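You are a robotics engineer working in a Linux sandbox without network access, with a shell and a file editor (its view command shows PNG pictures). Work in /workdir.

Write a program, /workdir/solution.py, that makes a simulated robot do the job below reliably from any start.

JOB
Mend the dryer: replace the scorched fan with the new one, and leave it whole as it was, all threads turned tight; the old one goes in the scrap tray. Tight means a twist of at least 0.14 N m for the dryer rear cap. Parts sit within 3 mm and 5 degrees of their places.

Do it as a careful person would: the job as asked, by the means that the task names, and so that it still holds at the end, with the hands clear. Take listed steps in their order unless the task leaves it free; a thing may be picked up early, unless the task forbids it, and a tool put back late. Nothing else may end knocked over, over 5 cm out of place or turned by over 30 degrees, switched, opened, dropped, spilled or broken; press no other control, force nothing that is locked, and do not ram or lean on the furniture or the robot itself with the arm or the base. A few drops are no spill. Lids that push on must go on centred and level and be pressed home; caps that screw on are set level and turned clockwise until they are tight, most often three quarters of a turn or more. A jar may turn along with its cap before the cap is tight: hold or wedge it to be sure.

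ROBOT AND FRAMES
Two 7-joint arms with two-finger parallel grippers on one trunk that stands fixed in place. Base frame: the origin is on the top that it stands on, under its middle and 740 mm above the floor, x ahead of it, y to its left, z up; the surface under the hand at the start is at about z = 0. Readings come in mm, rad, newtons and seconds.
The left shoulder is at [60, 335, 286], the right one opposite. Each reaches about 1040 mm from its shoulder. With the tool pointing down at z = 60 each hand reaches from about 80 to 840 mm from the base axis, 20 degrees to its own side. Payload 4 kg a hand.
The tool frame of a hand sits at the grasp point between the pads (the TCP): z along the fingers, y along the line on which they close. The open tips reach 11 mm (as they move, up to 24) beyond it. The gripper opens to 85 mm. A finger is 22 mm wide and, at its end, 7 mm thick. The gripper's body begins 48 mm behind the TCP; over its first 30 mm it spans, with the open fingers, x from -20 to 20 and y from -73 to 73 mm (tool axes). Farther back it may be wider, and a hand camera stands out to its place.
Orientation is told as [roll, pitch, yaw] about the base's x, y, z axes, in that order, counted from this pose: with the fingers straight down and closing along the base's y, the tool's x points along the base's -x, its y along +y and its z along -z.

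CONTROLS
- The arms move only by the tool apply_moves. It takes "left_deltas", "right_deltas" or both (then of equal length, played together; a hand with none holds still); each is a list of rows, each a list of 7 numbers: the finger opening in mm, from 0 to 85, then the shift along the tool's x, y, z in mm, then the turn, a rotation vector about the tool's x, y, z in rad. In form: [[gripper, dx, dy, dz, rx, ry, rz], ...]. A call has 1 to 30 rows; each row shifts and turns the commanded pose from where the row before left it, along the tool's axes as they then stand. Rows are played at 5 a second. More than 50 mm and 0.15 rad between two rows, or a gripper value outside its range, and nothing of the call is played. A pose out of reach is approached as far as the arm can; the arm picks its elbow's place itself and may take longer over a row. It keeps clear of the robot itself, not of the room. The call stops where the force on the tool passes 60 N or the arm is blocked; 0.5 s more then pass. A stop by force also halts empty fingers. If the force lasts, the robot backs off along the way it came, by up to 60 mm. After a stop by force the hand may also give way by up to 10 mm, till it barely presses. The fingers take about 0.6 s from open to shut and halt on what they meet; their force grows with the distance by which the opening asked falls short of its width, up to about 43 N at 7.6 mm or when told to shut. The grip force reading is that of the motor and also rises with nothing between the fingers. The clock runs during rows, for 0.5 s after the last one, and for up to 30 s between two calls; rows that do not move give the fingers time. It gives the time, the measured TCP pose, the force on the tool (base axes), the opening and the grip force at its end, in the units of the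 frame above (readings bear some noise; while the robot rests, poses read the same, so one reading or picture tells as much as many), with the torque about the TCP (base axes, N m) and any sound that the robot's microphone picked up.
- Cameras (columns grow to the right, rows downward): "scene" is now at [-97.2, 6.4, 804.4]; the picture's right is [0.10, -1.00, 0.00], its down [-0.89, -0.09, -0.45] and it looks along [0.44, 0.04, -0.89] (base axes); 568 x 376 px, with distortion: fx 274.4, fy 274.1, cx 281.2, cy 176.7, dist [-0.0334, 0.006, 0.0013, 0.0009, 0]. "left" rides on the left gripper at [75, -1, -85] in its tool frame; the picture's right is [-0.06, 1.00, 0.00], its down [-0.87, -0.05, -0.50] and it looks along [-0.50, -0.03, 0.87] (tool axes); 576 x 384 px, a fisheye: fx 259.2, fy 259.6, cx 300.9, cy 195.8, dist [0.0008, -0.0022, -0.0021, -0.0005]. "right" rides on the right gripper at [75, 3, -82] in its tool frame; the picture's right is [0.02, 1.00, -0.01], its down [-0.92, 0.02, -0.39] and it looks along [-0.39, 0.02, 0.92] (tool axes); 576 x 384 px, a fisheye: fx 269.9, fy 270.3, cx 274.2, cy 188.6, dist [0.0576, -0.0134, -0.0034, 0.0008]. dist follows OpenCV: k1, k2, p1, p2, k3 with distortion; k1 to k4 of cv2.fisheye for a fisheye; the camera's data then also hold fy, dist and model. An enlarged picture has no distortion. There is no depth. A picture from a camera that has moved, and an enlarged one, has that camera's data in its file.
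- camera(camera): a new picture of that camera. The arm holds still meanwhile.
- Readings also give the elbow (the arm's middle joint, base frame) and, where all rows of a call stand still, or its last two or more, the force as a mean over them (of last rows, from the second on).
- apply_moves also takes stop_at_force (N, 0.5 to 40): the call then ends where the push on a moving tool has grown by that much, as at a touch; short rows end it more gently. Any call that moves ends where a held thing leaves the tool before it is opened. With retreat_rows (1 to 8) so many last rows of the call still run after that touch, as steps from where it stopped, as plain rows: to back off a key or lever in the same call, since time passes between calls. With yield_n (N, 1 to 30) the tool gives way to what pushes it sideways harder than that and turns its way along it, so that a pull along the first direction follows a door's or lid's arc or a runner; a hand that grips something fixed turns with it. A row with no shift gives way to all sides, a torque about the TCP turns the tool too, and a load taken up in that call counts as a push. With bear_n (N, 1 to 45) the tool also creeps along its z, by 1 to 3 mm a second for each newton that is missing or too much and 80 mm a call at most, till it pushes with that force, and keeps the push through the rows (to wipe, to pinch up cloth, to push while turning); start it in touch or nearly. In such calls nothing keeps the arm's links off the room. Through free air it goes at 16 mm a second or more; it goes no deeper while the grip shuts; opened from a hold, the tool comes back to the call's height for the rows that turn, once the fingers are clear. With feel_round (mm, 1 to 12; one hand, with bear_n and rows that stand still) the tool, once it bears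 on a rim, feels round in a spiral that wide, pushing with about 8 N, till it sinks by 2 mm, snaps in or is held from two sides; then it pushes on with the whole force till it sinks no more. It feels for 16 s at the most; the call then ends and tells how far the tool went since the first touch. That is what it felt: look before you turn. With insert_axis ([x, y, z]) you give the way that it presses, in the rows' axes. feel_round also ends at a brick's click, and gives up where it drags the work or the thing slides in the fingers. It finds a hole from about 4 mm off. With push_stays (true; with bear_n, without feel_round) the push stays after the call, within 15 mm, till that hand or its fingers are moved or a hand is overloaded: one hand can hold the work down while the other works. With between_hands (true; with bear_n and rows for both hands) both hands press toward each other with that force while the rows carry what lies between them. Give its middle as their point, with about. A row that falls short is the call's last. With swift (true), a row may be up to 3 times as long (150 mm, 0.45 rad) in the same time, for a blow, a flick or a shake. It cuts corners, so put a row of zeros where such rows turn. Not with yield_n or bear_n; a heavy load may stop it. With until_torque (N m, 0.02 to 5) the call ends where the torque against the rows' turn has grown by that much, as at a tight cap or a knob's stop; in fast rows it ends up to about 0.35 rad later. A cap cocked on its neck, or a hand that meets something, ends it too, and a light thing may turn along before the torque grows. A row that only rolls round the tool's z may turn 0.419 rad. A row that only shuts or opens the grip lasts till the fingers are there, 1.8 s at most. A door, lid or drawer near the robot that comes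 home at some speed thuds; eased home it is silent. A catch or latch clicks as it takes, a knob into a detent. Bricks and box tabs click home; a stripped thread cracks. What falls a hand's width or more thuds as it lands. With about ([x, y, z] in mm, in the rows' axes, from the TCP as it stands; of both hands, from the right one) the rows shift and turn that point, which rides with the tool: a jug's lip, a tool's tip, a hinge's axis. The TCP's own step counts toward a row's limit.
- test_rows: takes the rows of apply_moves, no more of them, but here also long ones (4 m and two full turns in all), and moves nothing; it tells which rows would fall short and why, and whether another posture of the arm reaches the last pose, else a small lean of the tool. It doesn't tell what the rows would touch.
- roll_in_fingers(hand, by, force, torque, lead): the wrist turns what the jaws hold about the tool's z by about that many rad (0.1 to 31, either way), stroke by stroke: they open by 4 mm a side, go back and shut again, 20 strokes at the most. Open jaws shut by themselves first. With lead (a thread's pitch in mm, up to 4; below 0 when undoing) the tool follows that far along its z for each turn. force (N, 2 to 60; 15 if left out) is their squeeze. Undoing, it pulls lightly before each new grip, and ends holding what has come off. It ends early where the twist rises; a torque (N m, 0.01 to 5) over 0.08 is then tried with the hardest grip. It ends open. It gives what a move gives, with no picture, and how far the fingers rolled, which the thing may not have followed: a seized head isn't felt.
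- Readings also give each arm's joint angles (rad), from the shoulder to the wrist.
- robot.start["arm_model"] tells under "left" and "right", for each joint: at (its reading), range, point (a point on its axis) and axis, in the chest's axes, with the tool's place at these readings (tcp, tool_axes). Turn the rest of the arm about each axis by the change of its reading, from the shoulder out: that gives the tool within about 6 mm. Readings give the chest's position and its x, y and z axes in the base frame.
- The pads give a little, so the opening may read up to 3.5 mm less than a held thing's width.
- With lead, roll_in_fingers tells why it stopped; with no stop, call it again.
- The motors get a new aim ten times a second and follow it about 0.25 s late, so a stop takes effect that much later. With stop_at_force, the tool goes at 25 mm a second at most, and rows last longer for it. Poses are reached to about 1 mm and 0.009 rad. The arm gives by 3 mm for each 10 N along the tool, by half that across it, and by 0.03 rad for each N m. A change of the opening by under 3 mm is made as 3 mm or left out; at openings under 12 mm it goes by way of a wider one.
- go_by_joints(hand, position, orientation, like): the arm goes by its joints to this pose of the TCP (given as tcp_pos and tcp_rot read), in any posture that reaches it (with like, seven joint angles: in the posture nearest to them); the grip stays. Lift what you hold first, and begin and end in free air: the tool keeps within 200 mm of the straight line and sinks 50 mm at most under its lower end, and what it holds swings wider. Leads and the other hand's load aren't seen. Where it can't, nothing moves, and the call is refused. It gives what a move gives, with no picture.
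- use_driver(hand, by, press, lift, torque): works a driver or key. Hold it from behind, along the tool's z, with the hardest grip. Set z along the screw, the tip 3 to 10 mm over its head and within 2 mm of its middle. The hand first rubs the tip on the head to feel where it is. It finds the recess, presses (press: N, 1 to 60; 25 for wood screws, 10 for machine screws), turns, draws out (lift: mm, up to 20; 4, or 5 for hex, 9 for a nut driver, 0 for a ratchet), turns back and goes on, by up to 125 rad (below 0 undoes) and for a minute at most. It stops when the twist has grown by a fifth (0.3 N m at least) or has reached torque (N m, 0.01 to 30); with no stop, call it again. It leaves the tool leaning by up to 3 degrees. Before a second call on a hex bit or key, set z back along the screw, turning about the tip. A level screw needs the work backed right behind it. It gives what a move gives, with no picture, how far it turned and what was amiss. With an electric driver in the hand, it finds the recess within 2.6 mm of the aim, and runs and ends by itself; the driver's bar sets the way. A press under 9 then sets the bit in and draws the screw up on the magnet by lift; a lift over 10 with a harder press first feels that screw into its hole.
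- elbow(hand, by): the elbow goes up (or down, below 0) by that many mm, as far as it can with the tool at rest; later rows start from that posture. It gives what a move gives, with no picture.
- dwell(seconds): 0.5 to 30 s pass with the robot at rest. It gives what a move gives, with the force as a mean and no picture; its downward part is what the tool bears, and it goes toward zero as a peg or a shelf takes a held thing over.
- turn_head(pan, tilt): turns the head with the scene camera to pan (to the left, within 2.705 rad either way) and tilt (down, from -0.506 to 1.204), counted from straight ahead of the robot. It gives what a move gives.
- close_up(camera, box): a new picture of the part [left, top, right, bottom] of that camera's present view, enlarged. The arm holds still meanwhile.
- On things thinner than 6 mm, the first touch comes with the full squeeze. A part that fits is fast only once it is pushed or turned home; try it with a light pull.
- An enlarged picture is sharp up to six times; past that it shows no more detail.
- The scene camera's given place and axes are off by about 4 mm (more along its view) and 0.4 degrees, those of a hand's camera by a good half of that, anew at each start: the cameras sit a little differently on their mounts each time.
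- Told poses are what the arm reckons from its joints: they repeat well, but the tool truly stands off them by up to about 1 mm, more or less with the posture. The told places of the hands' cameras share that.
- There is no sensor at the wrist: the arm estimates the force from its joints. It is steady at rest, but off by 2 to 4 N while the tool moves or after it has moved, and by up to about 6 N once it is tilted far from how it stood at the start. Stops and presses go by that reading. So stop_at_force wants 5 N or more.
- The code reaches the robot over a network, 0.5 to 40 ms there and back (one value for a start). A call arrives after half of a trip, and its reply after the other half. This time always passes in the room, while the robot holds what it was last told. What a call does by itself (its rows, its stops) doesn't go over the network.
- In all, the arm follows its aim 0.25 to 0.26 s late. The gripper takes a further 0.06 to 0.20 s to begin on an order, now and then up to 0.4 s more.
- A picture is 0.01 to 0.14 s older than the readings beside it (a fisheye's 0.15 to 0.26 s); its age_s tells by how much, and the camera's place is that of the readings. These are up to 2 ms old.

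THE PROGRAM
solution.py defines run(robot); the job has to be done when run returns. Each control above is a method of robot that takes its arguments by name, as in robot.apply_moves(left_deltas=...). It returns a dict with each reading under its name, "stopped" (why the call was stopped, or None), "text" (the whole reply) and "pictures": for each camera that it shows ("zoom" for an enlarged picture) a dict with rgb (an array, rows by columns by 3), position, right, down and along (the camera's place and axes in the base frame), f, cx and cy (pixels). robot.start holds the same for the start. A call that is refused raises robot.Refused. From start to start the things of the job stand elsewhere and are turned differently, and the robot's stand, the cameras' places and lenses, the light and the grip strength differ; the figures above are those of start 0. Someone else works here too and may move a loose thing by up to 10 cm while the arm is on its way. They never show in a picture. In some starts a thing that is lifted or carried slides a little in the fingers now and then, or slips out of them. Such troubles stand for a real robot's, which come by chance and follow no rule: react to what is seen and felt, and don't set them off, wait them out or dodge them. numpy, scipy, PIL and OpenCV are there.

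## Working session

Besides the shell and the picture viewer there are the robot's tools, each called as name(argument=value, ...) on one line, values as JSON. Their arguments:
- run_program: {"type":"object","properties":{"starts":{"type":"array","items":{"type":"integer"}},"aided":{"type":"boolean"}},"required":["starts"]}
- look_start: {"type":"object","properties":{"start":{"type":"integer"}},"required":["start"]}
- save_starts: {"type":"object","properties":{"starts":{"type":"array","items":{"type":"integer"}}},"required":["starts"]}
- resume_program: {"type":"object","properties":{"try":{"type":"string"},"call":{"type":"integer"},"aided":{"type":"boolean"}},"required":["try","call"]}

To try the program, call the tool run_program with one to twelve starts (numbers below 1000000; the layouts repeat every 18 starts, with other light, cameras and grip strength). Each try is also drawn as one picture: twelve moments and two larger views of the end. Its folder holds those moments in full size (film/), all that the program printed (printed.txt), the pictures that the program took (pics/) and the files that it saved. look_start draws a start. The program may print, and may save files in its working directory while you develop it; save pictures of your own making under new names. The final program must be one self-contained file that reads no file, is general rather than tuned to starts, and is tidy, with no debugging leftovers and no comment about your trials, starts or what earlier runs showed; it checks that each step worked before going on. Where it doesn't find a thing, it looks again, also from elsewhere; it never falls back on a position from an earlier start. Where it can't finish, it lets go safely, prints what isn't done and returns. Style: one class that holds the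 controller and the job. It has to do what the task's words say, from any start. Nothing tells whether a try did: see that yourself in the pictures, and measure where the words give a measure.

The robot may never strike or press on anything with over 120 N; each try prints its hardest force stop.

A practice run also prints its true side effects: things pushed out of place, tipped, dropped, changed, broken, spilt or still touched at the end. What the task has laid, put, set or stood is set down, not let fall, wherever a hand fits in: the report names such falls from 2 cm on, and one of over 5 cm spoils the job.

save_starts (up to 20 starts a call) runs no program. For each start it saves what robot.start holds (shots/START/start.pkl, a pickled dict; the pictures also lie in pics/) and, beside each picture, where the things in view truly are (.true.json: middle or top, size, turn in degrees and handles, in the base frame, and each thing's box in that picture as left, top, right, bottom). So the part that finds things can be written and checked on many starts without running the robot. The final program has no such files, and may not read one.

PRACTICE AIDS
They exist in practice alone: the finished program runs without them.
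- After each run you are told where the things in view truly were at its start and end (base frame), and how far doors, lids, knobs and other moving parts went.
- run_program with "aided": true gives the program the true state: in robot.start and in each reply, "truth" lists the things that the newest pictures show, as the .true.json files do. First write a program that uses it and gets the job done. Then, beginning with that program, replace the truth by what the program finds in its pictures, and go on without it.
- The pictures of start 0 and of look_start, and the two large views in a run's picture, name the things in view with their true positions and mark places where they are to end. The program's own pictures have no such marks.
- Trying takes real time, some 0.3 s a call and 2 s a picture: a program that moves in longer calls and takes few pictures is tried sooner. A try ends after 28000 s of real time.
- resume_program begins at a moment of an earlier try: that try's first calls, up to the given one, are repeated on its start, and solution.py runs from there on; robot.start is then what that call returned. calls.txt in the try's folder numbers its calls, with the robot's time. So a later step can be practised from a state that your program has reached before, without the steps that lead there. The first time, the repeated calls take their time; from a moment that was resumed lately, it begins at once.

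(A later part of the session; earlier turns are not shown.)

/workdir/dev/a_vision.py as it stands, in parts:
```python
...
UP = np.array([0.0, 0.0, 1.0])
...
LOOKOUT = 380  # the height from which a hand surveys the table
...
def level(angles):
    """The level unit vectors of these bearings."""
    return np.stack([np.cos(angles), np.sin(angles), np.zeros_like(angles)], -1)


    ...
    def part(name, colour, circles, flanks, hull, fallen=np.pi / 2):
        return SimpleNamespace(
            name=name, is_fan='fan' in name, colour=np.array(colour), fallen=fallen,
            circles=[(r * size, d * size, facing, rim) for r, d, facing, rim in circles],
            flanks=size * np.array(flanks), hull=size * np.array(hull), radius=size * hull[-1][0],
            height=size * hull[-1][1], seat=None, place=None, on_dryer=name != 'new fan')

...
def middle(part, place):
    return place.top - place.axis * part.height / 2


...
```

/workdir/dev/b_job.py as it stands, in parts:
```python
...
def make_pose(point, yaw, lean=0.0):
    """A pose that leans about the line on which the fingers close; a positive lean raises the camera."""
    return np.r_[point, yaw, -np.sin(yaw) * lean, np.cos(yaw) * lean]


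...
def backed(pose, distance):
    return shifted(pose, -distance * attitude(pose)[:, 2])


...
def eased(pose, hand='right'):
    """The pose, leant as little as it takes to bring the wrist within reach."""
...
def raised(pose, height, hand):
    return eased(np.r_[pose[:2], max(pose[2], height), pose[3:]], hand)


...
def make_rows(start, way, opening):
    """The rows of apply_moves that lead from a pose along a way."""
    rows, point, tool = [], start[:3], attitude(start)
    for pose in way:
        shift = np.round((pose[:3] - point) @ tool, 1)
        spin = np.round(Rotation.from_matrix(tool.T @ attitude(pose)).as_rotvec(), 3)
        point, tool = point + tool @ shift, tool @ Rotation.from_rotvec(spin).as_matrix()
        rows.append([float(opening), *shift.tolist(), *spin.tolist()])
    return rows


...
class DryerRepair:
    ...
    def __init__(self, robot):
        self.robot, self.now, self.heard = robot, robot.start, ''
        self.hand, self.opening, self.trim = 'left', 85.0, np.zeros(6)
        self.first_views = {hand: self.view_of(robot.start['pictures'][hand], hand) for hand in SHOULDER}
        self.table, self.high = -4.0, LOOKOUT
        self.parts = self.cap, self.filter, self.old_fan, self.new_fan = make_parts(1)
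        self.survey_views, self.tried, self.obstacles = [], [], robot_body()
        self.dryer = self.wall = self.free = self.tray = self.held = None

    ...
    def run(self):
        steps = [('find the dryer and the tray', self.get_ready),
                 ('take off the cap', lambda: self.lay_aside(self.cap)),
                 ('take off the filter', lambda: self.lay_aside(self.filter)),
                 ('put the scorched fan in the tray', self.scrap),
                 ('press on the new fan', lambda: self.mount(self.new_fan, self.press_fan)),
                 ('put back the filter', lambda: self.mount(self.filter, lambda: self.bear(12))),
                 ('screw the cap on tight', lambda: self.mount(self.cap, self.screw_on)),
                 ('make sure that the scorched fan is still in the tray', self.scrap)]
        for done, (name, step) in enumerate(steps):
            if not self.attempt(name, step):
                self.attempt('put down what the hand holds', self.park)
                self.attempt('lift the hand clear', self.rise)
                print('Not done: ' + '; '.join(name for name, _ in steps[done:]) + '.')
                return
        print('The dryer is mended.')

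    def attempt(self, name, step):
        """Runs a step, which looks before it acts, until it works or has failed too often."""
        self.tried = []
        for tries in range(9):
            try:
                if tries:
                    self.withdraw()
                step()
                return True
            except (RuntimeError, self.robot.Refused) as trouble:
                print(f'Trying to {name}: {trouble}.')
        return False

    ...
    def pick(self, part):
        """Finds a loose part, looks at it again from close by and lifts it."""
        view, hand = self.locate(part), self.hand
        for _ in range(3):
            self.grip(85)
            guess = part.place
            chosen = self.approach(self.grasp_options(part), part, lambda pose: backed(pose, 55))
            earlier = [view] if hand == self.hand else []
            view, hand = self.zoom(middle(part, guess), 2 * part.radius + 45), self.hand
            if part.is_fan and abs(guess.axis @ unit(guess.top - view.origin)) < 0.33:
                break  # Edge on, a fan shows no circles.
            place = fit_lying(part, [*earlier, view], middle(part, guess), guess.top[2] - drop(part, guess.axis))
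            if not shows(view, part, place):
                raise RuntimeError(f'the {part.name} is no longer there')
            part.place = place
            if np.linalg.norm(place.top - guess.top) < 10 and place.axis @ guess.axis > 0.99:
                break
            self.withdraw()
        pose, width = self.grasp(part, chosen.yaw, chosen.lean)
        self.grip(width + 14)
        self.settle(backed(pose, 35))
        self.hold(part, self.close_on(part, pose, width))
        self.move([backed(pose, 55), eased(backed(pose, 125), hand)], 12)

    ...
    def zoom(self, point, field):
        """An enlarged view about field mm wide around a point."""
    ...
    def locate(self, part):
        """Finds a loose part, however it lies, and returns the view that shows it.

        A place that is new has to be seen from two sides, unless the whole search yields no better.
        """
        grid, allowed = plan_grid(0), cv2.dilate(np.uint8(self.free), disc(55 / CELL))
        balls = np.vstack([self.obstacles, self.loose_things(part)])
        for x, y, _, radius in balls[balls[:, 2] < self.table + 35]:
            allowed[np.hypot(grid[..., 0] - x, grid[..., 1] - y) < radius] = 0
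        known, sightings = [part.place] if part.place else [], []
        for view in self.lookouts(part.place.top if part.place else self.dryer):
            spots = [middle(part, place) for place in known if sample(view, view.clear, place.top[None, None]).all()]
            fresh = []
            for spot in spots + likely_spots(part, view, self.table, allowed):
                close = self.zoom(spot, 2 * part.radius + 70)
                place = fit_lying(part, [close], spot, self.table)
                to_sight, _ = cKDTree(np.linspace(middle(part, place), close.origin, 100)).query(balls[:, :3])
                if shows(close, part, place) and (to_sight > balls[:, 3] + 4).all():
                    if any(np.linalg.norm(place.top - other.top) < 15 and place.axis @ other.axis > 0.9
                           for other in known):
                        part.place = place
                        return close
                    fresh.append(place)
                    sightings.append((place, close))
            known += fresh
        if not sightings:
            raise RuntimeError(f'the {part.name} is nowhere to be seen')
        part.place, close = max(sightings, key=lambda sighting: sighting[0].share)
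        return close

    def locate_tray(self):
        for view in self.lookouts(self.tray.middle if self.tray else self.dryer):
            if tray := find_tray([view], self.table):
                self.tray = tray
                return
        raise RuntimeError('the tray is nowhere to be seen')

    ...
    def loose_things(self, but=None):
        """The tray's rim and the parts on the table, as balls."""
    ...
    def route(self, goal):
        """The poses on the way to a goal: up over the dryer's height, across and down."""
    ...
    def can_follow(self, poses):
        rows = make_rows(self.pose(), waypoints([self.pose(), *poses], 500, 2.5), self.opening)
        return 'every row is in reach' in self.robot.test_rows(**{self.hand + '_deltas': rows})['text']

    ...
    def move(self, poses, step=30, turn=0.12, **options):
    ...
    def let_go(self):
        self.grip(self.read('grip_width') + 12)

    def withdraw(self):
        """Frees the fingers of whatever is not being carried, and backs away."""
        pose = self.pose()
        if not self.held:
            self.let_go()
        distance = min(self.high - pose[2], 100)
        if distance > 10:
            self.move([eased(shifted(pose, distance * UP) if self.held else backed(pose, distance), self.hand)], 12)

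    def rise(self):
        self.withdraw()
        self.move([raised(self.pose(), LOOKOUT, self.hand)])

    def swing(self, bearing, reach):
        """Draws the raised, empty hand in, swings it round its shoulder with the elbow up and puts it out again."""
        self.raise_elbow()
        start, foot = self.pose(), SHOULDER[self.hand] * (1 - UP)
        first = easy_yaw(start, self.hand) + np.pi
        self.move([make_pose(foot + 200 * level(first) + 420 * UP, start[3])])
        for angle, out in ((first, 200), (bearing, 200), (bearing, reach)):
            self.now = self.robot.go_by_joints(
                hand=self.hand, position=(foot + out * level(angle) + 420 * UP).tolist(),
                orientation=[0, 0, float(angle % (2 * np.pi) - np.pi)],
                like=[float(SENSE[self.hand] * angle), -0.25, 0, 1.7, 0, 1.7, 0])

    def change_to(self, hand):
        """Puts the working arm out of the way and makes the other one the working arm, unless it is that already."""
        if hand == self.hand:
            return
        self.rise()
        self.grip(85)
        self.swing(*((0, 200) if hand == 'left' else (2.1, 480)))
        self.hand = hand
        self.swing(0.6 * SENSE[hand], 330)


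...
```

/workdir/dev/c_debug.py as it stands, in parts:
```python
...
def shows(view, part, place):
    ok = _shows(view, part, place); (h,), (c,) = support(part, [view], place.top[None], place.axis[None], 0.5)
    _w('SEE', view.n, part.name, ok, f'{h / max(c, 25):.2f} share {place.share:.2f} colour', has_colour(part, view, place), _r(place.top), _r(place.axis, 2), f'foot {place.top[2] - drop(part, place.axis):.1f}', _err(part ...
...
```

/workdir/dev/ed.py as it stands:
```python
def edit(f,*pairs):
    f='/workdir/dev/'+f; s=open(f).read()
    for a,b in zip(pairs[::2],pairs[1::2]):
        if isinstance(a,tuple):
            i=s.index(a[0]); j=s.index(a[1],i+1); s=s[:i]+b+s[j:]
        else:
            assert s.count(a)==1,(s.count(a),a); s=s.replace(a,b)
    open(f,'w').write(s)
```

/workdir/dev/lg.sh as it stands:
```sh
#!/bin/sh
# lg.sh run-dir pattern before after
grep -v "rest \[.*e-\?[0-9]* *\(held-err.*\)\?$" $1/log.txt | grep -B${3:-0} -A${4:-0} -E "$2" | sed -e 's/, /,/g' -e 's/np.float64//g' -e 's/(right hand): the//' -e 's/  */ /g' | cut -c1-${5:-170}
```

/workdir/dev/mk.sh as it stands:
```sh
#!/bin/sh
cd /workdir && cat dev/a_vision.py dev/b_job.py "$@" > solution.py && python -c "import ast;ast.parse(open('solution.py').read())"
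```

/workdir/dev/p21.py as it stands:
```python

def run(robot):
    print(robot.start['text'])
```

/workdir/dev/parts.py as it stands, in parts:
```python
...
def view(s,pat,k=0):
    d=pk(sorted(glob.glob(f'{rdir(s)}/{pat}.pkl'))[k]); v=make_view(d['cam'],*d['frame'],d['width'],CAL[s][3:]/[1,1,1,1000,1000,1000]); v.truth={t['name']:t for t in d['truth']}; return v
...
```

```bash
cd /workdir && awk '$2>255' runs/041_start116/calls.txt | tr '\n' ';' | sed 's/apply_moves/am/g'; dev/mk.sh dev/p21.py
```

```text
160 255.6 s am;161 255.6 s close_up;162 257.3 s am;163 259.6 s am;164 263.5 s am;165 264.8 s am;166 265.5 s am;167 265.5 s close_up;168 266.4 s am;169 268.1 s am;170 269.0 s am;171 269.9 s am;172 270.8 s am;173 271.8 s am;174 273.1 s am;175 274.6 s am;176 277.7 s am;177 278.4 s am;178 278.4 s close_up;179 279.9 s am;180 279.9 s test_rows;181 283.0 s am;182 284.3 s am;183 284.3 s test_rows;184 285.8 s am;185 287.5 s am;186 288.2 s am;187 288.2 s camera;188 288.5 s test_rows;189 290.0 s am;190 290.7 s am;191 290.7 s camera;192 291.5 s am;193 291.5 s close_up;194 293.1 s am;195 293.1 s close_up;196 293.8 s test_rows;197 295.7 s am;198 296.4 s am;199 296.5 s camera;200 297.2 s am;201 297.3 s close_up;202 298.2 s test_rows;203 299.9 s am;204 300.6 s am;205 300.6 s camera;206 301.4 s am;207 301.4 s close_up;208 304.5 s am;209 305.6 s am;210 306.5 s go_by_joints;211 310.2 s go_by_joints;212 310.9 s go_by_joints;213 313.4 s am;214 314.4 s go_by_joints;215 322.0 s go_by_joints;216 323.6 s go_by_joints;217 323.6 s test_rows;218 327.5 s am;219 329.0 s am;220 337.4 s am;221 338.1 s am;222 338.1 s close_up;223 340.8 s am;224 343.1 s am;225 344.4 s am;226 346.1 s am;227 347.4 s am;228 348.1 s am;229 349.6 s am;230 350.3 s am;231 351.6 s am;232 352.4 s am;233 353.1 s am;234 353.8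 s am;235 354.5 s am;236 355.2 s am;237 355.9 s am;238 356.6 s am;239 357.3 s am;240 358.0 s am;241 358.7 s am;242 359.4 s am;243 360.1 s am;244 360.8 s am;
```

View /workdir/runs/041_start116/film.png

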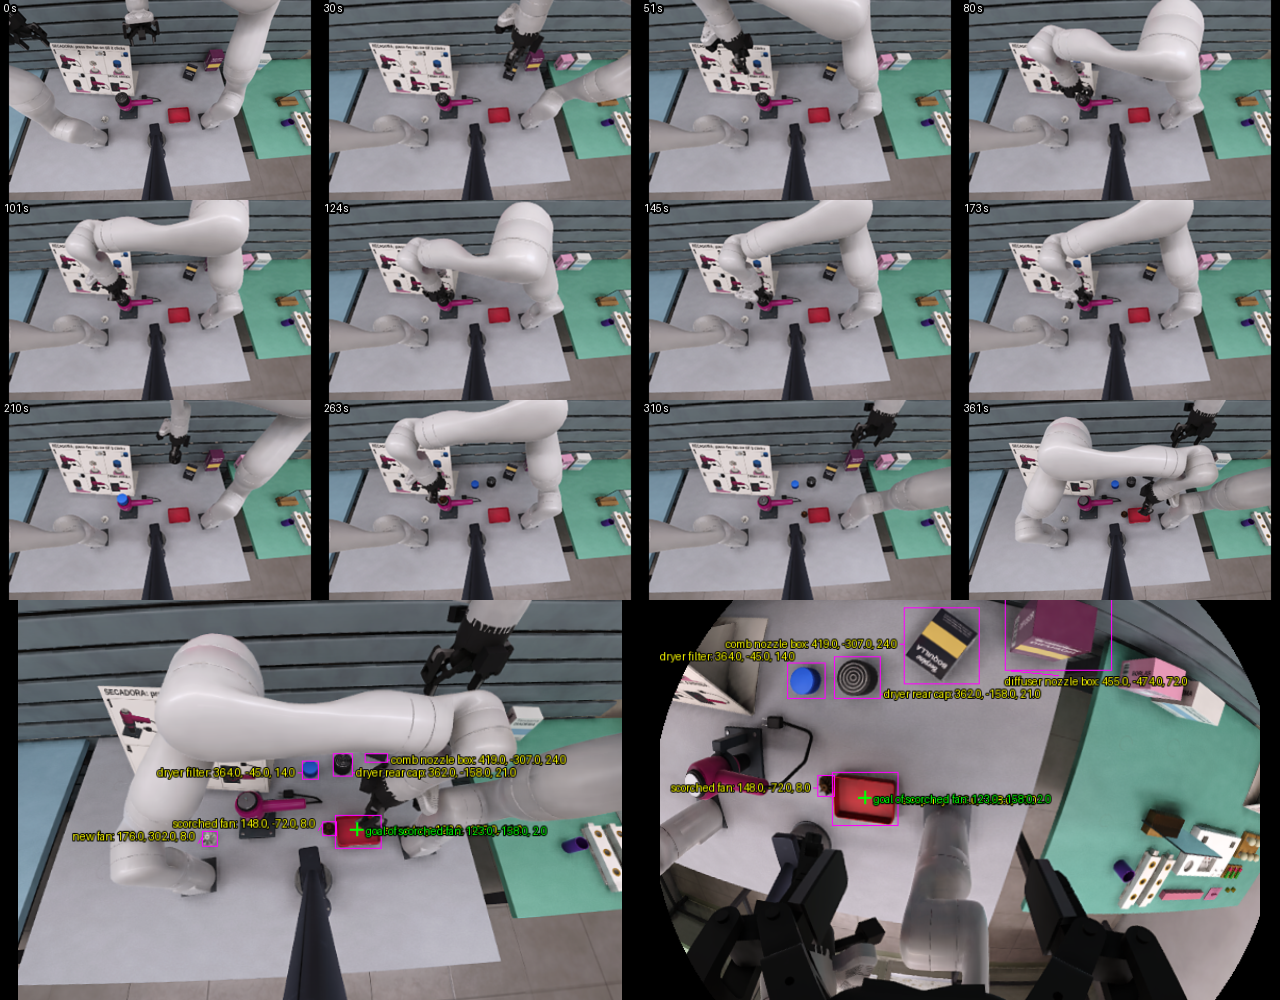

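resume_program(try="041_start116", call=225)

```text
start 116: the program ran to its end; ended at 344 s after 0 calls; force stops 0; side effects: none; picture: runs/042_start116/film.png
truly, at the start (base frame, mm): new fan middle [176.0, 302.0, 8.0], turned -58.0 degrees; dryer rear cap middle [206.0, 140.0, 182.0], turned -96.0 degrees; scrap tray top [123.0, -158.0, 2.0], turned -95.0 degrees; dryer repair leaflet middle [458.0, 303.0, 141.0], turned -103.0 degrees
truly, at the end (base frame, mm): dryer filter middle [364.0, -45.0, 14.0], turned -126.0 degrees; new fan middle [176.0, 302.0, 8.0], turned -58.0 degrees; dryer rear cap middle [362.0, -158.0, 21.0], turned -67.0 degrees; scorched fan middle [148.0, -72.0, 8.0], turned -85.0 degrees; scrap tray top [123.0, -158.0, 2.0], turned -95.0 degrees; scrap tray middle [123.0, -158.0, 11.0], turned -95.0 degrees; comb nozzle box middle [419.0, -307.0, 24.0], turned -124.0 degrees; diffuser nozzle box middle [455.0, -474.0, 72.0], turned -94.0 degrees
time: 344.4
left_tcp_pos: [126.7, -124.9, 180.8]
left_tcp_rot: [0.0, -0.351, 1.178]
left_wrist_force: [-1.5, -2.0, 3.1]
left_mean force: [-1.47, -2.02, 3.05]
left_torque: [0.25, 0.01, -0.09]
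left_grip_width: 53.2
left_grasp_force: 0.1
left_joint angles: [1.388, 0.716, -0.246, 1.314, 0.284, 1.468, 0.283]
left_elbow: [115.0, 59.9, 604.1]
right_tcp_pos: [260.1, -329.5, 419.7]
right_tcp_rot: [0.004, -0.005, -3.138]
right_wrist_force: [0.1, -1.4, 1.5]
right_mean force: [0.21, -1.44, 1.4]
right_torque: [0.45, 0.22, 0.02]
right_grip_width: 85.2
right_grasp_force: 0.0
right_joint angles: [0.009, -0.265, 0.005, 1.717, 0.005, 1.695, 0.0]
right_elbow: [-50.0, -335.9, 692.1]
left joints allow a turn about the tool's z of: [3.316, -3.665]
chest position: [-0.0, -0.2, 285.8]
chest axes: [[1.0, 0.0, 0.0], [0.0, 1.0, 0.0], [0.0, 0.0, 1.0]]
head pan, tilt: [-0.171, 1.145]
```

resume_program(try="041_start116", call=226)

```text
start 116: the program ran to its end; ended at 346 s after 0 calls; force stops 0; side effects: none; picture: runs/043_start116/film.png
truly, at the start (base frame, mm): new fan middle [176.0, 302.0, 8.0], turned -58.0 degrees; dryer rear cap middle [206.0, 140.0, 182.0], turned -96.0 degrees; scrap tray top [123.0, -158.0, 2.0], turned -95.0 degrees; dryer repair leaflet middle [458.0, 303.0, 141.0], turned -103.0 degrees
truly, at the end (base frame, mm): dryer filter middle [364.0, -45.0, 14.0], turned -126.0 degrees; new fan middle [176.0, 302.0, 8.0], turned -58.0 degrees; dryer rear cap middle [362.0, -158.0, 21.0], turned -67.0 degrees; scorched fan middle [148.0, -72.0, 8.0], turned -85.0 degrees; scrap tray top [123.0, -158.0, 2.0], turned -95.0 degrees; scrap tray middle [123.0, -158.0, 11.0], turned -95.0 degrees; comb nozzle box middle [419.0, -307.0, 24.0], turned -124.0 degrees; diffuser nozzle box middle [455.0, -474.0, 72.0], turned -94.0 degrees
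time: 346.1
left_tcp_pos: [117.9, -144.4, 238.5]
left_tcp_rot: [0.0, -0.351, 1.178]
left_wrist_force: [1.2, -0.6, 0.6]
left_torque: [0.23, 0.17, -0.05]
left_grip_width: 53.2
left_grasp_force: 0.0
left_joint angles: [1.415, 0.71, -0.251, 1.129, 0.276, 1.655, 0.305]
left_elbow: [107.9, 60.9, 605.9]
left hand out of reach, approached as far as the arm can: row 6 (row 6: the arm would meet the other arm; short by 4.0 mm and 0.0 rad)
right_tcp_pos: [260.4, -329.6, 419.8]
right_tcp_rot: [0.003, -0.005, -3.138]
right_wrist_force: [0.2, -1.4, 1.4]
right_torque: [0.45, 0.23, 0.03]
right_grip_width: 85.2
right_grasp_force: 0.0
right_joint angles: [0.009, -0.265, 0.005, 1.717, 0.005, 1.695, 0.0]
right_elbow: [-50.0, -336.0, 691.9]
left joints allow a turn about the tool's z of: [3.142, 0.0]
chest position: [-0.0, -0.2, 285.8]
chest axes: [[1.0, 0.0, 0.0], [0.0, 1.0, 0.0], [0.0, 0.0, 1.0]]
head pan, tilt: [-0.171, 1.145]
```

resume_program(try="041_start116", call=234)

```text
start 116: the program ran to its end; ended at 354 s after 0 calls; force stops 0; side effects: none; picture: runs/044_start116/film.png
truly, at the start (base frame, mm): new fan middle [176.0, 302.0, 8.0], turned -58.0 degrees; dryer rear cap middle [206.0, 140.0, 182.0], turned -96.0 degrees; scrap tray top [123.0, -158.0, 2.0], turned -95.0 degrees; dryer repair leaflet middle [458.0, 303.0, 141.0], turned -103.0 degrees
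truly, at the end (base frame, mm): dryer filter middle [364.0, -45.0, 14.0], turned -126.0 degrees; new fan middle [176.0, 302.0, 8.0], turned -58.0 degrees; dryer rear cap middle [362.0, -158.0, 21.0], turned -67.0 degrees; scorched fan middle [148.0, -72.0, 8.0], turned -85.0 degrees; scrap tray top [123.0, -158.0, 2.0], turned -95.0 degrees; scrap tray middle [123.0, -158.0, 11.0], turned -95.0 degrees; comb nozzle box middle [419.0, -307.0, 24.0], turned -124.0 degrees; diffuser nozzle box middle [455.0, -474.0, 72.0], turned -94.0 degrees
time: 353.8
left_tcp_pos: [118.4, -144.4, 238.4]
left_tcp_rot: [0.0, -0.351, 1.178]
left_wrist_force: [0.7, -0.3, 1.2]
left_torque: [0.18, 0.11, -0.04]
left_grip_width: 85.2
left_grasp_force: 0.0
left_joint angles: [1.415, 0.71, -0.251, 1.129, 0.276, 1.655, 0.305]
left_elbow: [107.9, 60.9, 605.9]
left hand out of reach, approached as far as the arm can: row 1 (row 1: the arm would meet the other arm; short by 10.0 mm and 0.0 rad)
right_tcp_pos: [260.3, -329.6, 419.8]
right_tcp_rot: [0.003, -0.005, -3.138]
right_wrist_force: [0.1, -1.4, 1.4]
right_torque: [0.45, 0.23, 0.02]
right_grip_width: 85.2
right_grasp_force: 0.0
right_joint angles: [0.009, -0.265, 0.005, 1.717, 0.005, 1.695, 0.0]
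right_elbow: [-50.0, -336.0, 691.9]
left joints allow a turn about the tool's z of: [3.142, 0.0]
chest position: [-0.0, -0.2, 285.8]
chest axes: [[1.0, 0.0, 0.0], [0.0, 1.0, 0.0], [0.0, 0.0, 1.0]]
head pan, tilt: [-0.171, 1.145]
```

```bash
cd /workdir && ls runs/041_start116/pics/*.png | tail -8 && python -c "
import glob,cv2,numpy as np
F=sorted(glob.glob('runs/041_start116/pics/*zoom.png'))[-6:]
I=[cv2.resize(cv2.imread(f),(400,400)) for f in F]
cv2.imwrite('v/a116.png',np.vstack([np.hstack(I[:3]),np.hstack(I[3:])]))"
```

```text
runs/041_start116/pics/221_right.png
runs/041_start116/pics/223_zoom.png
runs/041_start116/pics/226_zoom.png
runs/041_start116/pics/230_right.png
runs/041_start116/pics/232_zoom.png
runs/041_start116/pics/236_right.png
runs/041_start116/pics/238_zoom.png
runs/041_start116/pics/255_zoom.png
```

View /workdir/v/a116.png

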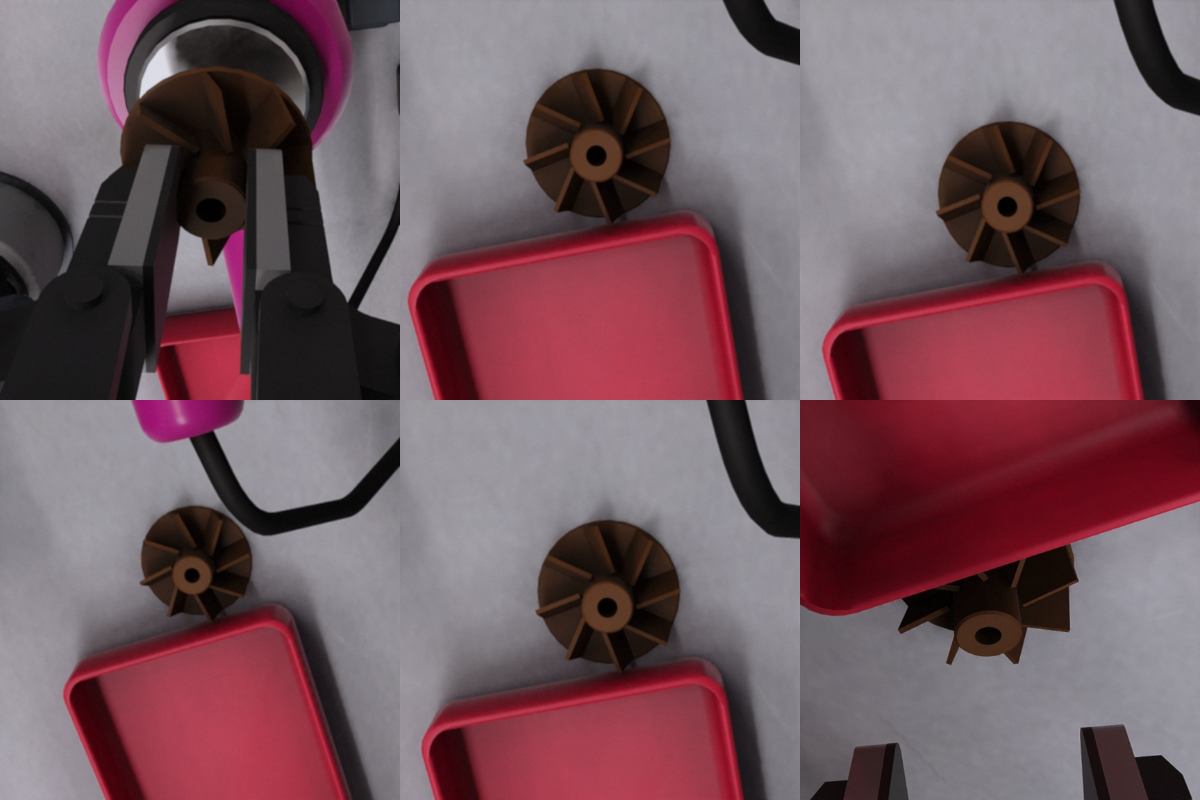

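```bash
cd /workdir && cat > /tmp/e.py <<'EOF'
from ed import edit
edit('b_job.py', ("    def withdraw(self):", "    def swing(self"), '''    def withdraw(self):
        """Frees the fingers of whatever is not being carried, backs away and climbs, upright if it cannot otherwise."""
        if not self.held:
            self.let_go()
        pose = self.pose()
        gate = eased(backed(pose, np.clip(self.table + 135 - pose[2], 0, 110)), self.hand)
        top = raised(gate, self.high, self.hand)
        if not self.can_follow([gate, top]):
            top = raised(make_pose(gate[:3], gate[3]), self.high, self.hand)
        self.move([gate, top], 14)

''',
"        self.move([make_pose(foot + 200 * level(first) + 420 * UP, start[3])])\n", "        self.move(self.route(make_pose(foot + 200 * level(first) + 420 * UP, start[3])))\n",
"        self.rise()\n", "        self.withdraw()\n",
"self.attempt('lift the hand clear', self.rise)", "self.attempt('lift the hand clear', self.withdraw)",
"        self.table, self.high = -4.0, LOOKOUT\n", "        self.table, self.high, self.wall = -4.0, LOOKOUT, (-level(0.0), -1200)\n",
"self.dryer = self.wall = self.free", "self.dryer = self.free",
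'''            if not shows(view, part, place):
                raise RuntimeError(f'the {part.name} is no longer there')
''', '''            if not shows(view, part, place):
                if self.is_hidden(part, guess, view, 0.6 * part.radius):
                    break
                raise RuntimeError(f'the {part.name} is no longer there')
''',
'''                to_sight, _ = cKDTree(np.linspace(middle(part, place), close.origin, 100)).query(balls[:, :3])
                if shows(close, part, place) and (to_sight > balls[:, 3] + 4).all():
''', '''                if shows(close, part, place) and not self.is_hidden(part, place, close, 4):
''',
'''    def locate_tray(self):
''', '''    def is_hidden(self, part, place, view, gap):
        """Whether a known thing comes within this gap of the view's line of sight to a part at this place."""
        balls = np.vstack([self.obstacles, self.loose_things(part)])
        distances, _ = cKDTree(np.linspace(middle(part, place), view.origin, 100)).query(balls[:, :3])
        return (distances < balls[:, 3] + gap).any()

    def locate_tray(self):
''')
EOF
PYTHONPATH=dev python /tmp/e.py; grep -n "rise" dev/b_job.py; cat dev/p17.py; dev/mk.sh dev/c_debug.py
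```

```text
# probe: let go in mid-carry
_play = DryerRepair.play
def _dropping(self, rows, **options):
    if not hasattr(_S, 'drops'):
        _S.rng = np.random.default_rng(int(np.asarray(self.robot.start['pictures']['right']['rgb']).sum()) + SEED)
        _S.drops = list(_S.rng.choice(['cap', 'filter', 'old fan', 'new fan'], NDROP, replace=False, p=[.28, .28, .14, .3])); print('drops', *_S.drops)
    if self.held and self.held.part.name in _S.drops and len(rows) >= 8 and not options and _who().split('/')[-1] in ('approach', 'travel'):
        _S.drops.remove(self.held.part.name); n = min(int(_S.rng.integers(len(rows) // 2, len(rows) + 1)), 27)
        r = self.robot.apply_moves(**{self.hand + '_deltas': rows[:n - 1] + [[self.opening + 25, *row[1:]] for row in rows[n - 1:n + 1]]})
        r = self.robot.apply_moves(**{self.hand + '_deltas': [[self.opening + 25, 0, 0, 0, 0, 0, 0]] * 2}); _w('DROPPED', self.held.part.name)
        rows = [[self.opening, 0, 0, 0, 0, 0, 0]] * 4
    return _play(self, rows, **options)
DryerRepair.play = _dropping
SEED, NDROP = 0, 2
```

```bash
cd /workdir && dev/mk.sh dev/c_debug.py dev/p17.py
```

```text
(no output)
```

run_program(starts=[116,60,61,62,63,64,65,66], aided=true)

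```text
start 116: the program ran to its end; ended at 1045 s after 702 calls; force stops 0; side effects: none; picture: runs/045_start116/film.png
truly, at the start (base frame, mm): new fan middle [176.0, 302.0, 8.0], turned -58.0 degrees; dryer rear cap middle [206.0, 140.0, 182.0], turned -96.0 degrees; scrap tray top [123.0, -158.0, 2.0], turned -95.0 degrees; dryer repair leaflet middle [458.0, 303.0, 141.0], turned -103.0 degrees
truly, at the end (base frame, mm): new fan middle [206.0, 140.0, 183.0], turned 3.0 degrees; dryer rear cap middle [206.0, 140.0, 182.0], turned 178.0 degrees; scorched fan middle [117.0, -159.0, 12.0], turned -164.0 degrees; scrap tray top [123.0, -158.0, 2.0], turned -95.0 degrees; scrap tray middle [123.0, -158.0, 11.0], turned -95.0 degrees; comb nozzle box middle [419.0, -307.0, 24.0], turned -124.0 degrees
drops cap filter
Trying to take off the cap: the cap slipped out of the fingers.
Trying to take off the filter: the filter slipped out of the fingers.
Trying to screw the cap on tight: the cap has slid in the fingers.
The dryer is mended.

start 60: the program ran to its end; ended at 1025 s after 742 calls; force stops 0; side effects: none; picture: runs/045_start60/film.png
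truly, at the start (base frame, mm): new fan middle [413.0, 197.0, 3.0], turned 104.0 degrees; dryer rear cap middle [308.0, 96.0, 167.0], turned -126.0 degrees; scrap tray top [82.0, -127.0, -3.0], turned -127.0 degrees; comb nozzle box middle [321.0, -379.0, 45.0], turned -107.0 degrees; dryer repair leaflet middle [628.0, 158.0, 131.0], turned -124.0 degrees
truly, at the end (base frame, mm): new fan middle [308.0, 96.0, 168.0], turned -156.0 degrees; dryer rear cap middle [308.0, 96.0, 167.0], turned 50.0 degrees; scorched fan middle [67.0, -148.0, 7.0], turned -134.0 degrees; scrap tray top [82.0, -127.0, -3.0], turned -127.0 degrees; scrap tray middle [82.0, -127.0, 7.0], turned -127.0 degrees; comb nozzle box middle [321.0, -379.0, 45.0], turned -107.0 degrees; diffuser nozzle box middle [177.0, -515.0, 59.0], turned -165.0 degrees
drops new fan cap
Trying to take off the cap: the cap slipped out of the fingers.
Trying to press on the new fan: the new fan slipped out of the fingers.
The dryer is mended.

start 61: the program ran to its end; ended at 960 s after 641 calls; force stops 0; side effects: none; picture: runs/045_start61/film.png
truly, at the start (base frame, mm): new fan middle [139.0, 197.0, 3.0], turned 61.0 degrees; dryer rear cap middle [186.0, 91.0, 163.0], turned -83.0 degrees; scrap tray top [161.0, -222.0, -3.0], turned -76.0 degrees; dryer repair leaflet middle [349.0, 302.0, 120.0], turned -89.0 degrees; comb nozzle box middle [515.0, -314.0, 30.0], turned 46.0 degrees; diffuser nozzle box middle [510.0, -429.0, 68.0], turned -32.0 degrees
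truly, at the end (base frame, mm): new fan middle [186.0, 91.0, 164.0], turned 65.0 degrees; dryer rear cap middle [186.0, 91.0, 163.0], turned -8.0 degrees; scorched fan middle [154.0, -221.0, 7.0], turned -158.0 degrees; scrap tray top [161.0, -223.0, -3.0], turned -76.0 degrees; scrap tray middle [161.0, -223.0, 7.0], turned -76.0 degrees; comb nozzle box middle [515.0, -314.0, 30.0], turned 46.0 degrees
drops filter cap
Trying to take off the cap: the cap slipped out of the fingers.
Trying to take off the filter: the filter slipped out of the fingers.
The dryer is mended.

start 62: the program ran to its end; ended at 895 s after 712 calls; force stops 0; side effects: none; picture: runs/045_start62/film.png
truly, at the start (base frame, mm): new fan middle [176.0, 302.0, 8.0], turned -58.0 degrees; dryer rear cap middle [206.0, 140.0, 182.0], turned -96.0 degrees; scrap tray top [123.0, -158.0, 2.0], turned -95.0 degrees; dryer repair leaflet middle [458.0, 303.0, 141.0], turned -103.0 degrees
truly, at the end (base frame, mm): dryer filter middle [366.0, -32.0, 14.0], turned -121.0 degrees; new fan middle [450.0, -90.0, 8.0], turned -13.0 degrees; dryer rear cap middle [367.0, -160.0, 21.0], turned -68.0 degrees; scorched fan middle [119.0, -158.0, 12.0], turned -165.0 degrees; scrap tray top [123.0, -158.0, 2.0], turned -95.0 degrees; comb nozzle box middle [420.0, -307.0, 24.0], turned -123.0 degrees; scrap tray middle [123.0, -158.0, 11.0], turned -95.0 degrees; diffuser nozzle box middle [455.0, -474.0, 72.0], turned -94.0 degrees; dryer repair leaflet middle [458.0, 303.0, 141.0], turned -103.0 degrees
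drops filter new fan
Trying to take off the filter: the filter slipped out of the fingers.
Trying to press on the new fan: the new fan is no longer there.
Trying to press on the new fan: the new fan slipped out of the fingers.
Trying to press on the new fan: the arm fell short of where it was sent.
Trying to press on the new fan: the arm fell short of where it was sent.
Trying to press on the new fan: the arm fell short of where it was sent.
Trying to press on the new fan: the arm fell short of where it was sent.
Trying to press on the new fan: the arm fell short of where it was sent.
Trying to press on the new fan: the arm fell short of where it was sent.
Trying to press on the new fan: the arm fell short of where it was sent.
Not done: press on the new fan; put back the filter; screw the cap on tight; make sure that the scorched fan is still in the tray.

start 63: the program ran to its end; ended at 1271 s after 903 calls; force stops 0; side effects: none; picture: runs/045_start63/film.png
truly, at the start (base frame, mm): new fan middle [358.0, 101.0, 9.0], turned 80.0 degrees; dryer rear cap middle [269.0, 27.0, 172.0], turned -123.0 degrees; scrap tray top [34.0, -183.0, 3.0], turned -124.0 degrees; dryer repair leaflet middle [550.0, 69.0, 130.0], turned -125.0 degrees; comb nozzle box middle [288.0, -460.0, 53.0], turned -137.0 degrees
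truly, at the end (base frame, mm): new fan middle [269.0, 27.0, 173.0], turned 37.0 degrees; dryer rear cap middle [269.0, 27.0, 172.0], turned 174.0 degrees; scorched fan middle [41.0, -190.0, 13.0], turned -28.0 degrees; scrap tray top [34.0, -183.0, 3.0], turned -124.0 degrees; scrap tray middle [34.0, -183.0, 13.0], turned -124.0 degrees; comb nozzle box middle [288.0, -460.0, 53.0], turned -137.0 degrees
drops cap new fan
Trying to take off the cap: the cap slipped out of the fingers.
Trying to press on the new fan: the new fan slipped out of the fingers.
Trying to press on the new fan: stopped in row 4 (right hand): the arm was blocked (upper arm on something outside); the commanded pose is now the measured one.
Trying to press on the new fan: the new fan slipped out of the fingers.
Trying to screw the cap on tight: the arm fell short of where it was sent.
The dryer is mended.

start 64: the program ran to its end; ended at 722 s after 508 calls; force stops 0; side effects: none; picture: runs/045_start64/film.png
truly, at the start (base frame, mm): new fan middle [154.0, 109.0, 2.0], turned -133.0 degrees; dryer rear cap middle [204.0, 205.0, 158.0], turned -82.0 degrees; scrap tray top [188.0, -84.0, -4.0], turned -79.0 degrees; comb nozzle box middle [541.0, -142.0, 45.0], turned -101.0 degrees; scrap tray middle [188.0, -84.0, 6.0], turned -79.0 degrees; dryer repair leaflet middle [285.0, 555.0, 130.0], turned -92.0 degrees
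truly, at the end (base frame, mm): new fan middle [204.0, 205.0, 159.0], turned 121.0 degrees; dryer rear cap middle [204.0, 205.0, 158.0], turned -14.0 degrees; scorched fan middle [186.0, -85.0, 6.0], turned -50.0 degrees; scrap tray top [188.0, -84.0, -4.0], turned -79.0 degrees; scrap tray middle [188.0, -84.0, 6.0], turned -79.0 degrees; comb nozzle box middle [541.0, -142.0, 45.0], turned -101.0 degrees
drops filter old fan
Trying to take off the filter: the filter slipped out of the fingers.
Trying to put the scorched fan in the tray: the old fan slipped out of the fingers.
The dryer is mended.

start 65: the program ran to its end; ended at 693 s after 461 calls; force stops 0; side effects: mend fan old was dropped, not set down; picture: runs/045_start65/film.png
truly, at the start (base frame, mm): new fan middle [222.0, 340.0, 1.0], turned 43.0 degrees; dryer rear cap middle [283.0, 235.0, 174.0], turned 101.0 degrees; scrap tray top [274.0, -81.0, -5.0], turned -78.0 degrees; dryer repair leaflet middle [494.0, 451.0, 120.0], turned -80.0 degrees
truly, at the end (base frame, mm): new fan middle [283.0, 235.0, 174.0], turned 46.0 degrees; dryer rear cap middle [283.0, 235.0, 173.0], turned 85.0 degrees; scorched fan middle [284.0, -87.0, 5.0], turned -120.0 degrees; scrap tray top [274.0, -81.0, -5.0], turned -78.0 degrees; scrap tray middle [274.0, -81.0, 5.0], turned -78.0 degrees; comb nozzle box middle [620.0, -168.0, 16.0], turned -64.0 degrees
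drops cap old fan
Trying to take off the cap: the cap slipped out of the fingers.
Trying to put the scorched fan in the tray: the old fan slipped out of the fingers.
The dryer is mended.

start 66: the program ran to its end; ended at 559 s after 481 calls; force stops 0; side effects: none; picture: runs/045_start66/film.png
truly, at the start (base frame, mm): new fan middle [137.0, -53.0, 4.0], turned -143.0 degrees; dryer rear cap middle [167.0, 136.0, 168.0], turned -85.0 degrees; scrap tray top [148.0, -172.0, -3.0], turned -85.0 degrees; comb nozzle box middle [472.0, -266.0, 48.0], turned -57.0 degrees; scrap tray middle [148.0, -172.0, 7.0], turned -85.0 degrees; dryer repair leaflet middle [344.0, 407.0, 121.0], turned -99.0 degrees
truly, at the end (base frame, mm): dryer filter middle [101.0, 23.0, 18.0], turned 142.0 degrees; new fan middle [167.0, 136.0, 169.0], turned -47.0 degrees; dryer rear cap middle [349.0, 29.0, 15.0], turned 119.0 degrees; scorched fan middle [145.0, -175.0, 7.0], turned -135.0 degrees; scrap tray top [148.0, -172.0, -3.0], turned -85.0 degrees; scrap tray middle [148.0, -172.0, 7.0], turned -85.0 degrees
drops cap filter
Trying to take off the cap: the cap slipped out of the fingers.
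Trying to take off the filter: the filter slipped out of the fingers.
Trying to put back the filter: there is no room for the hand with the filter.
Trying to put back the filter: there is no room for the hand with the filter.
Trying to put back the filter: there is no room for the hand with the filter.
Trying to put back the filter: there is no room for the hand with the filter.
Trying to put back the filter: there is no room for the hand with the filter.
Trying to put back the filter: there is no room for the hand with the filter.
Trying to put back the filter: there is no room for the hand with the filter.
Trying to put back the filter: there is no room for the hand with the filter.
Trying to put back the filter: there is no room for the hand with the filter.
Not done: put back the filter; screw the cap on tight; make sure that the scorched fan is still in the tray.
```

```bash
cd /workdir && dev/lg.sh runs/045_start62 "TROUBLE the arm" 9 0 215 | head -36; echo; dev/lg.sh runs/045_start63 "TROUBLE the arm|TROUBLE stopped" 7 2 215
```

```text
 SEE 123 new fan True 0.89 share 0.90 colour True [450.5,-87.8,19.0] [0.0,0.0,1.0] foot -2.4 ERR [0.5,0.2,0.3] tilt 0/0
 570 fetch/pick/settle [450.4,-87.1,68.4] F [-0.7,1.3,0.6] Tz 0.12 g 28.8 0.1 q [3.1,-0.9,2.2,1.8,0.9,1.0,0.2] e-181 
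 571 fetch/pick/settle [451.0,-88.0,68.9] F [-0.5,0.1,1.0] Tz 0.02 g 28.8 0.2 q [3.1,-0.9,2.2,1.8,0.9,1.0,0.2] e-181 
 572 fetch/pick/settle [450.9,-88.1,69.2] F [-0.4,1.1,1.3] Tz 0.04 g 28.8 0.1 q [3.1,-0.9,2.2,1.8,0.9,1.0,0.2] e-181 
 575 fetch/pick/close_on [450.8,-87.9,34.2] F [-2.8,1.7,4.8] Tz 0.03 g 28.8 0.1 q [3.1,-1.0,2.2,1.8,1.0,0.9,0.1] e-193 {'stop_at_force': 12} 
 > slide
 < slide (0.0,[-0.3,0.0,15.6],[0.0,0.0,-1.0],'fit',[-0.1,0.2,16.2],[0.0,0.0,-1.0],(0.75),124) 0.5s
 580 mount/fetch/pick [450.3,-88.1,158.3] F [1.6,-1.4,-0.2] Tz -0.05 g 14.9 42.9 q [3.0,-0.8,1.9,1.7,0.8,1.2,0.2] e-190 held-err [-0.3,0.3,0.0]
 583 mount/travel [386.9,-28.1,280.5] F [-1.5,1.9,-0.1] Tz -0.08 g 14.9 42.3 q [3.1,-0.8,1.6,1.5,0.8,1.6,-0.1] e-216 SHORT held-err [-0.3,-0.0,-0.2]
 TROUBLE the arm fell short of where it was sent
--
 SEE 129 new fan True 0.92 share 0.90 colour True [449.8,-90.1,18.4] [0.0,0.0,1.0] foot -3.1 ERR [-0.2,-0.1,-0.3] tilt 0/0
 632 fetch/pick/settle [449.6,-90.6,67.9] F [-0.3,0.3,0.6] Tz 0.05 g 29.4 0.1 q [3.1,-0.9,2.2,1.8,0.9,1.0,1.7] e-177 
 633 fetch/pick/settle [450.4,-90.0,68.1] F [0.3,-1.6,1.7] Tz 0.03 g 29.4 0.0 q [3.1,-0.9,2.2,1.8,0.9,1.0,1.7] e-177 
 634 fetch/pick/settle [450.0,-90.5,68.7] F [-1.2,1.7,0.1] Tz 0.08 g 29.4 0.1 q [3.1,-0.9,2.2,1.8,0.9,1.0,1.7] e-178 
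 636 fetch/pick/close_on [449.9,-89.9,34.0] F [-0.9,-0.3,4.3] Tz 0.03 g 29.4 0.0 q [3.1,-1.0,2.2,1.8,1.0,0.9,1.6] e-194 {'stop_at_force': 12} 
 > slide
 < slide (0.0,[0.5,0.0,16.6],[-0.004,0.0,-1.0],'fit',[0.6,0.0,16.5],[-0.004,0.0,-1.0],(0.77),130) 0.2s
 642 mount/fetch/pick [449.1,-90.5,156.3] F [0.6,1.3,-0.4] Tz 0.1 g 14.9 42.7 q [3.0,-0.8,2.0,1.7,0.8,1.2,1.8] e-188 held-err [-0.5,0.7,1.0]
 644 mount/travel [380.9,-27.0,279.6] F [-0.3,1.0,1.9] Tz 0.07 g 14.9 42.5 q [3.1,-0.8,1.6,1.6,0.8,1.6,1.0] e-212 SHORT held-err [0.7,0.1,0.7]
 TROUBLE the arm fell short of where it was sent
--
 679 pick/approach [451.0,-89.5,88.2] F [-1.9,0.9,0.6] Tz 0.04 g 28.8 0.0 q [3.1,-0.8,2.2,1.8,0.8,1.0,0.6] e-171 
 < approach ('right',[451.0,-89.5,88.2,-1.35,0.0,0.0],'room',(0.84)) 0.1s
 SEE 135 new fan True 0.88 share 0.88 colour True [450.5,-88.7,17.8] [0.0,0.0,1.0] foot -3.7 ERR [0.5,0.3,-0.9] tilt 0/0
 682 fetch/pick/settle [450.2,-88.9,67.6] F [-1.6,0.2,0.6] Tz -0.09 g 28.8 0.0 q [3.1,-0.9,2.2,1.8,0.9,1.0,0.5] e-182 
 685 fetch/pick/close_on [450.7,-88.5,34.1] F [-2.2,1.1,5.6] Tz 0.04 g 28.8 0.1 q [3.1,-1.0,2.2,1.8,1.0,0.9,0.4] e-194 {'stop_at_force': 12} 
 > slide
 < slide (0.0,[-0.6,0.0,16.8],[0.0,0.0,-1.0],'fit',[-0.5,0.0,16.5],[0.002,-0.0,-1.0],(0.71),136) 0.4s
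 690 mount/fetch/pick [450.6,-89.4,155.9] F [-1.3,0.9,1.4] Tz 0.0 g 14.9 42.9 q [3.0,-0.8,2.0,1.7,0.8,1.2,0.6] e-190 held-err [-0.0,0.7,0.6]
 693 mount/travel [386.3,-28.6,279.7] F [-0.9,1.0,0.9] Tz 0.07 g 14.3 42.5 q [3.1,-0.8,1.5,1.6,0.8,1.6,0.2] e-217 SHORT held-err [-0.1,0.3,0.8]
 TROUBLE the arm fell short of where it was sent
--
 732 pick/approach [310.7,-92.4,87.6] F [-1.5,0.5,1.4] Tz 0.12 g 29.4 0.1 q [3.1,-0.8,1.9,2.2,1.0,0.9,-0.1] e-210 
 < approach ('right',[310.7,-92.4,87.6,-1.5,0.0,0.0],'room',(0.77)) 0.1s
 SEE 141 new fan True 0.90 share 0.89 colour True [310.5,-92.6,18.1] [0.0,0.0,1.0] foot -3.3 ERR [0.5,0.4,-0.6] tilt 0/0

 726 mount/fetch/pick [362.3,213.8,123.2] F [0.5,0.4,2.0] Tz 0.14 g 40.8 38.3 q [0.6,1.2,-0.7,0.7,-0.0,1.5,-1.3] e-85 held-err [0.5,0.1,-0.4]
 > park
 > slide
 < slide (0.0,[14.4,-0.0,21.6],[0.95,-0.0,0.313],'fit',[11.5,0.1,24.7],[0.964,0.0,0.266],(0.69),163) 0.5s
 > approach new fan
 735 park/set_down/approach [325.2,190.5,269.9] F [0.4,2.1,2.7] Tz 0.27 g 40.8 38.8 q [0.1,1.0,-1.4,1.4,0.3,1.0,0.4] e-211 held-err [1.5,-0.4,0.0]
 737 park/set_down/approach [311.0,193.8,274.7] F [1.8,2.5,2.2] Tz 0.48 g 40.8 39.3 q [0.1,1.0,-1.4,1.5,0.3,0.9,0.7] e-214 STOP row 4 arm was blocked (upper arm on something held-err [1.4,-0.4,-0.7]
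 TROUBLE stopped in row 4 arm was blocked (upper arm on something outside); the commanded pose is now the measured one
 738 withdraw [311.1,193.8,274.6] F [1.8,2.5,2.3] Tz 0.48 g 40.8 39.0 q [0.1,1.0,-1.4,1.5,0.3,0.9,0.7] e-214 held-err [1.4,-0.3,-0.7]
 > mount new fan
--
 < slide (0.0,[7.1,0.0,30.0],[0.339,-0.0,0.941],'fit',[6.4,-0.1,31.0],[0.339,0.0,0.941],(0.62),188) 0.9s
 1002 mount/fetch/pick [-54.1,128.0,147.9] F [0.8,-0.7,-0.2] Tz -0.16 g 59.1 38.8 q [1.6,0.8,-0.3,1.3,0.0,1.4,-0.5] e-50 held-err [0.3,-0.0,-1.1]
 > park
 > slide
 < slide (0.0,[7.1,0.0,30.0],[0.339,-0.0,0.941],'fit',[6.8,0.0,30.6],[0.34,0.0,0.94],(0.6),189) 0.9s
 > approach cap
 1007 park/set_down/approach [-43.6,130.1,381.7] F [1.3,1.5,0.3] Tz -0.05 g 59.1 39.3 q [1.7,0.7,-0.1,0.7,-0.0,2.1,-0.5] e-18 SHORT held-err [0.5,-0.3,-0.9]
 TROUBLE the arm fell short of where it was sent
 1008 withdraw [-43.7,130.2,381.3] F [1.2,1.7,0.2] Tz -0.04 g 59.1 38.8 q [1.7,0.7,-0.1,0.7,-0.0,2.1,-0.5] e-18 held-err [0.7,0.6,-1.6]
 > mount cap
```

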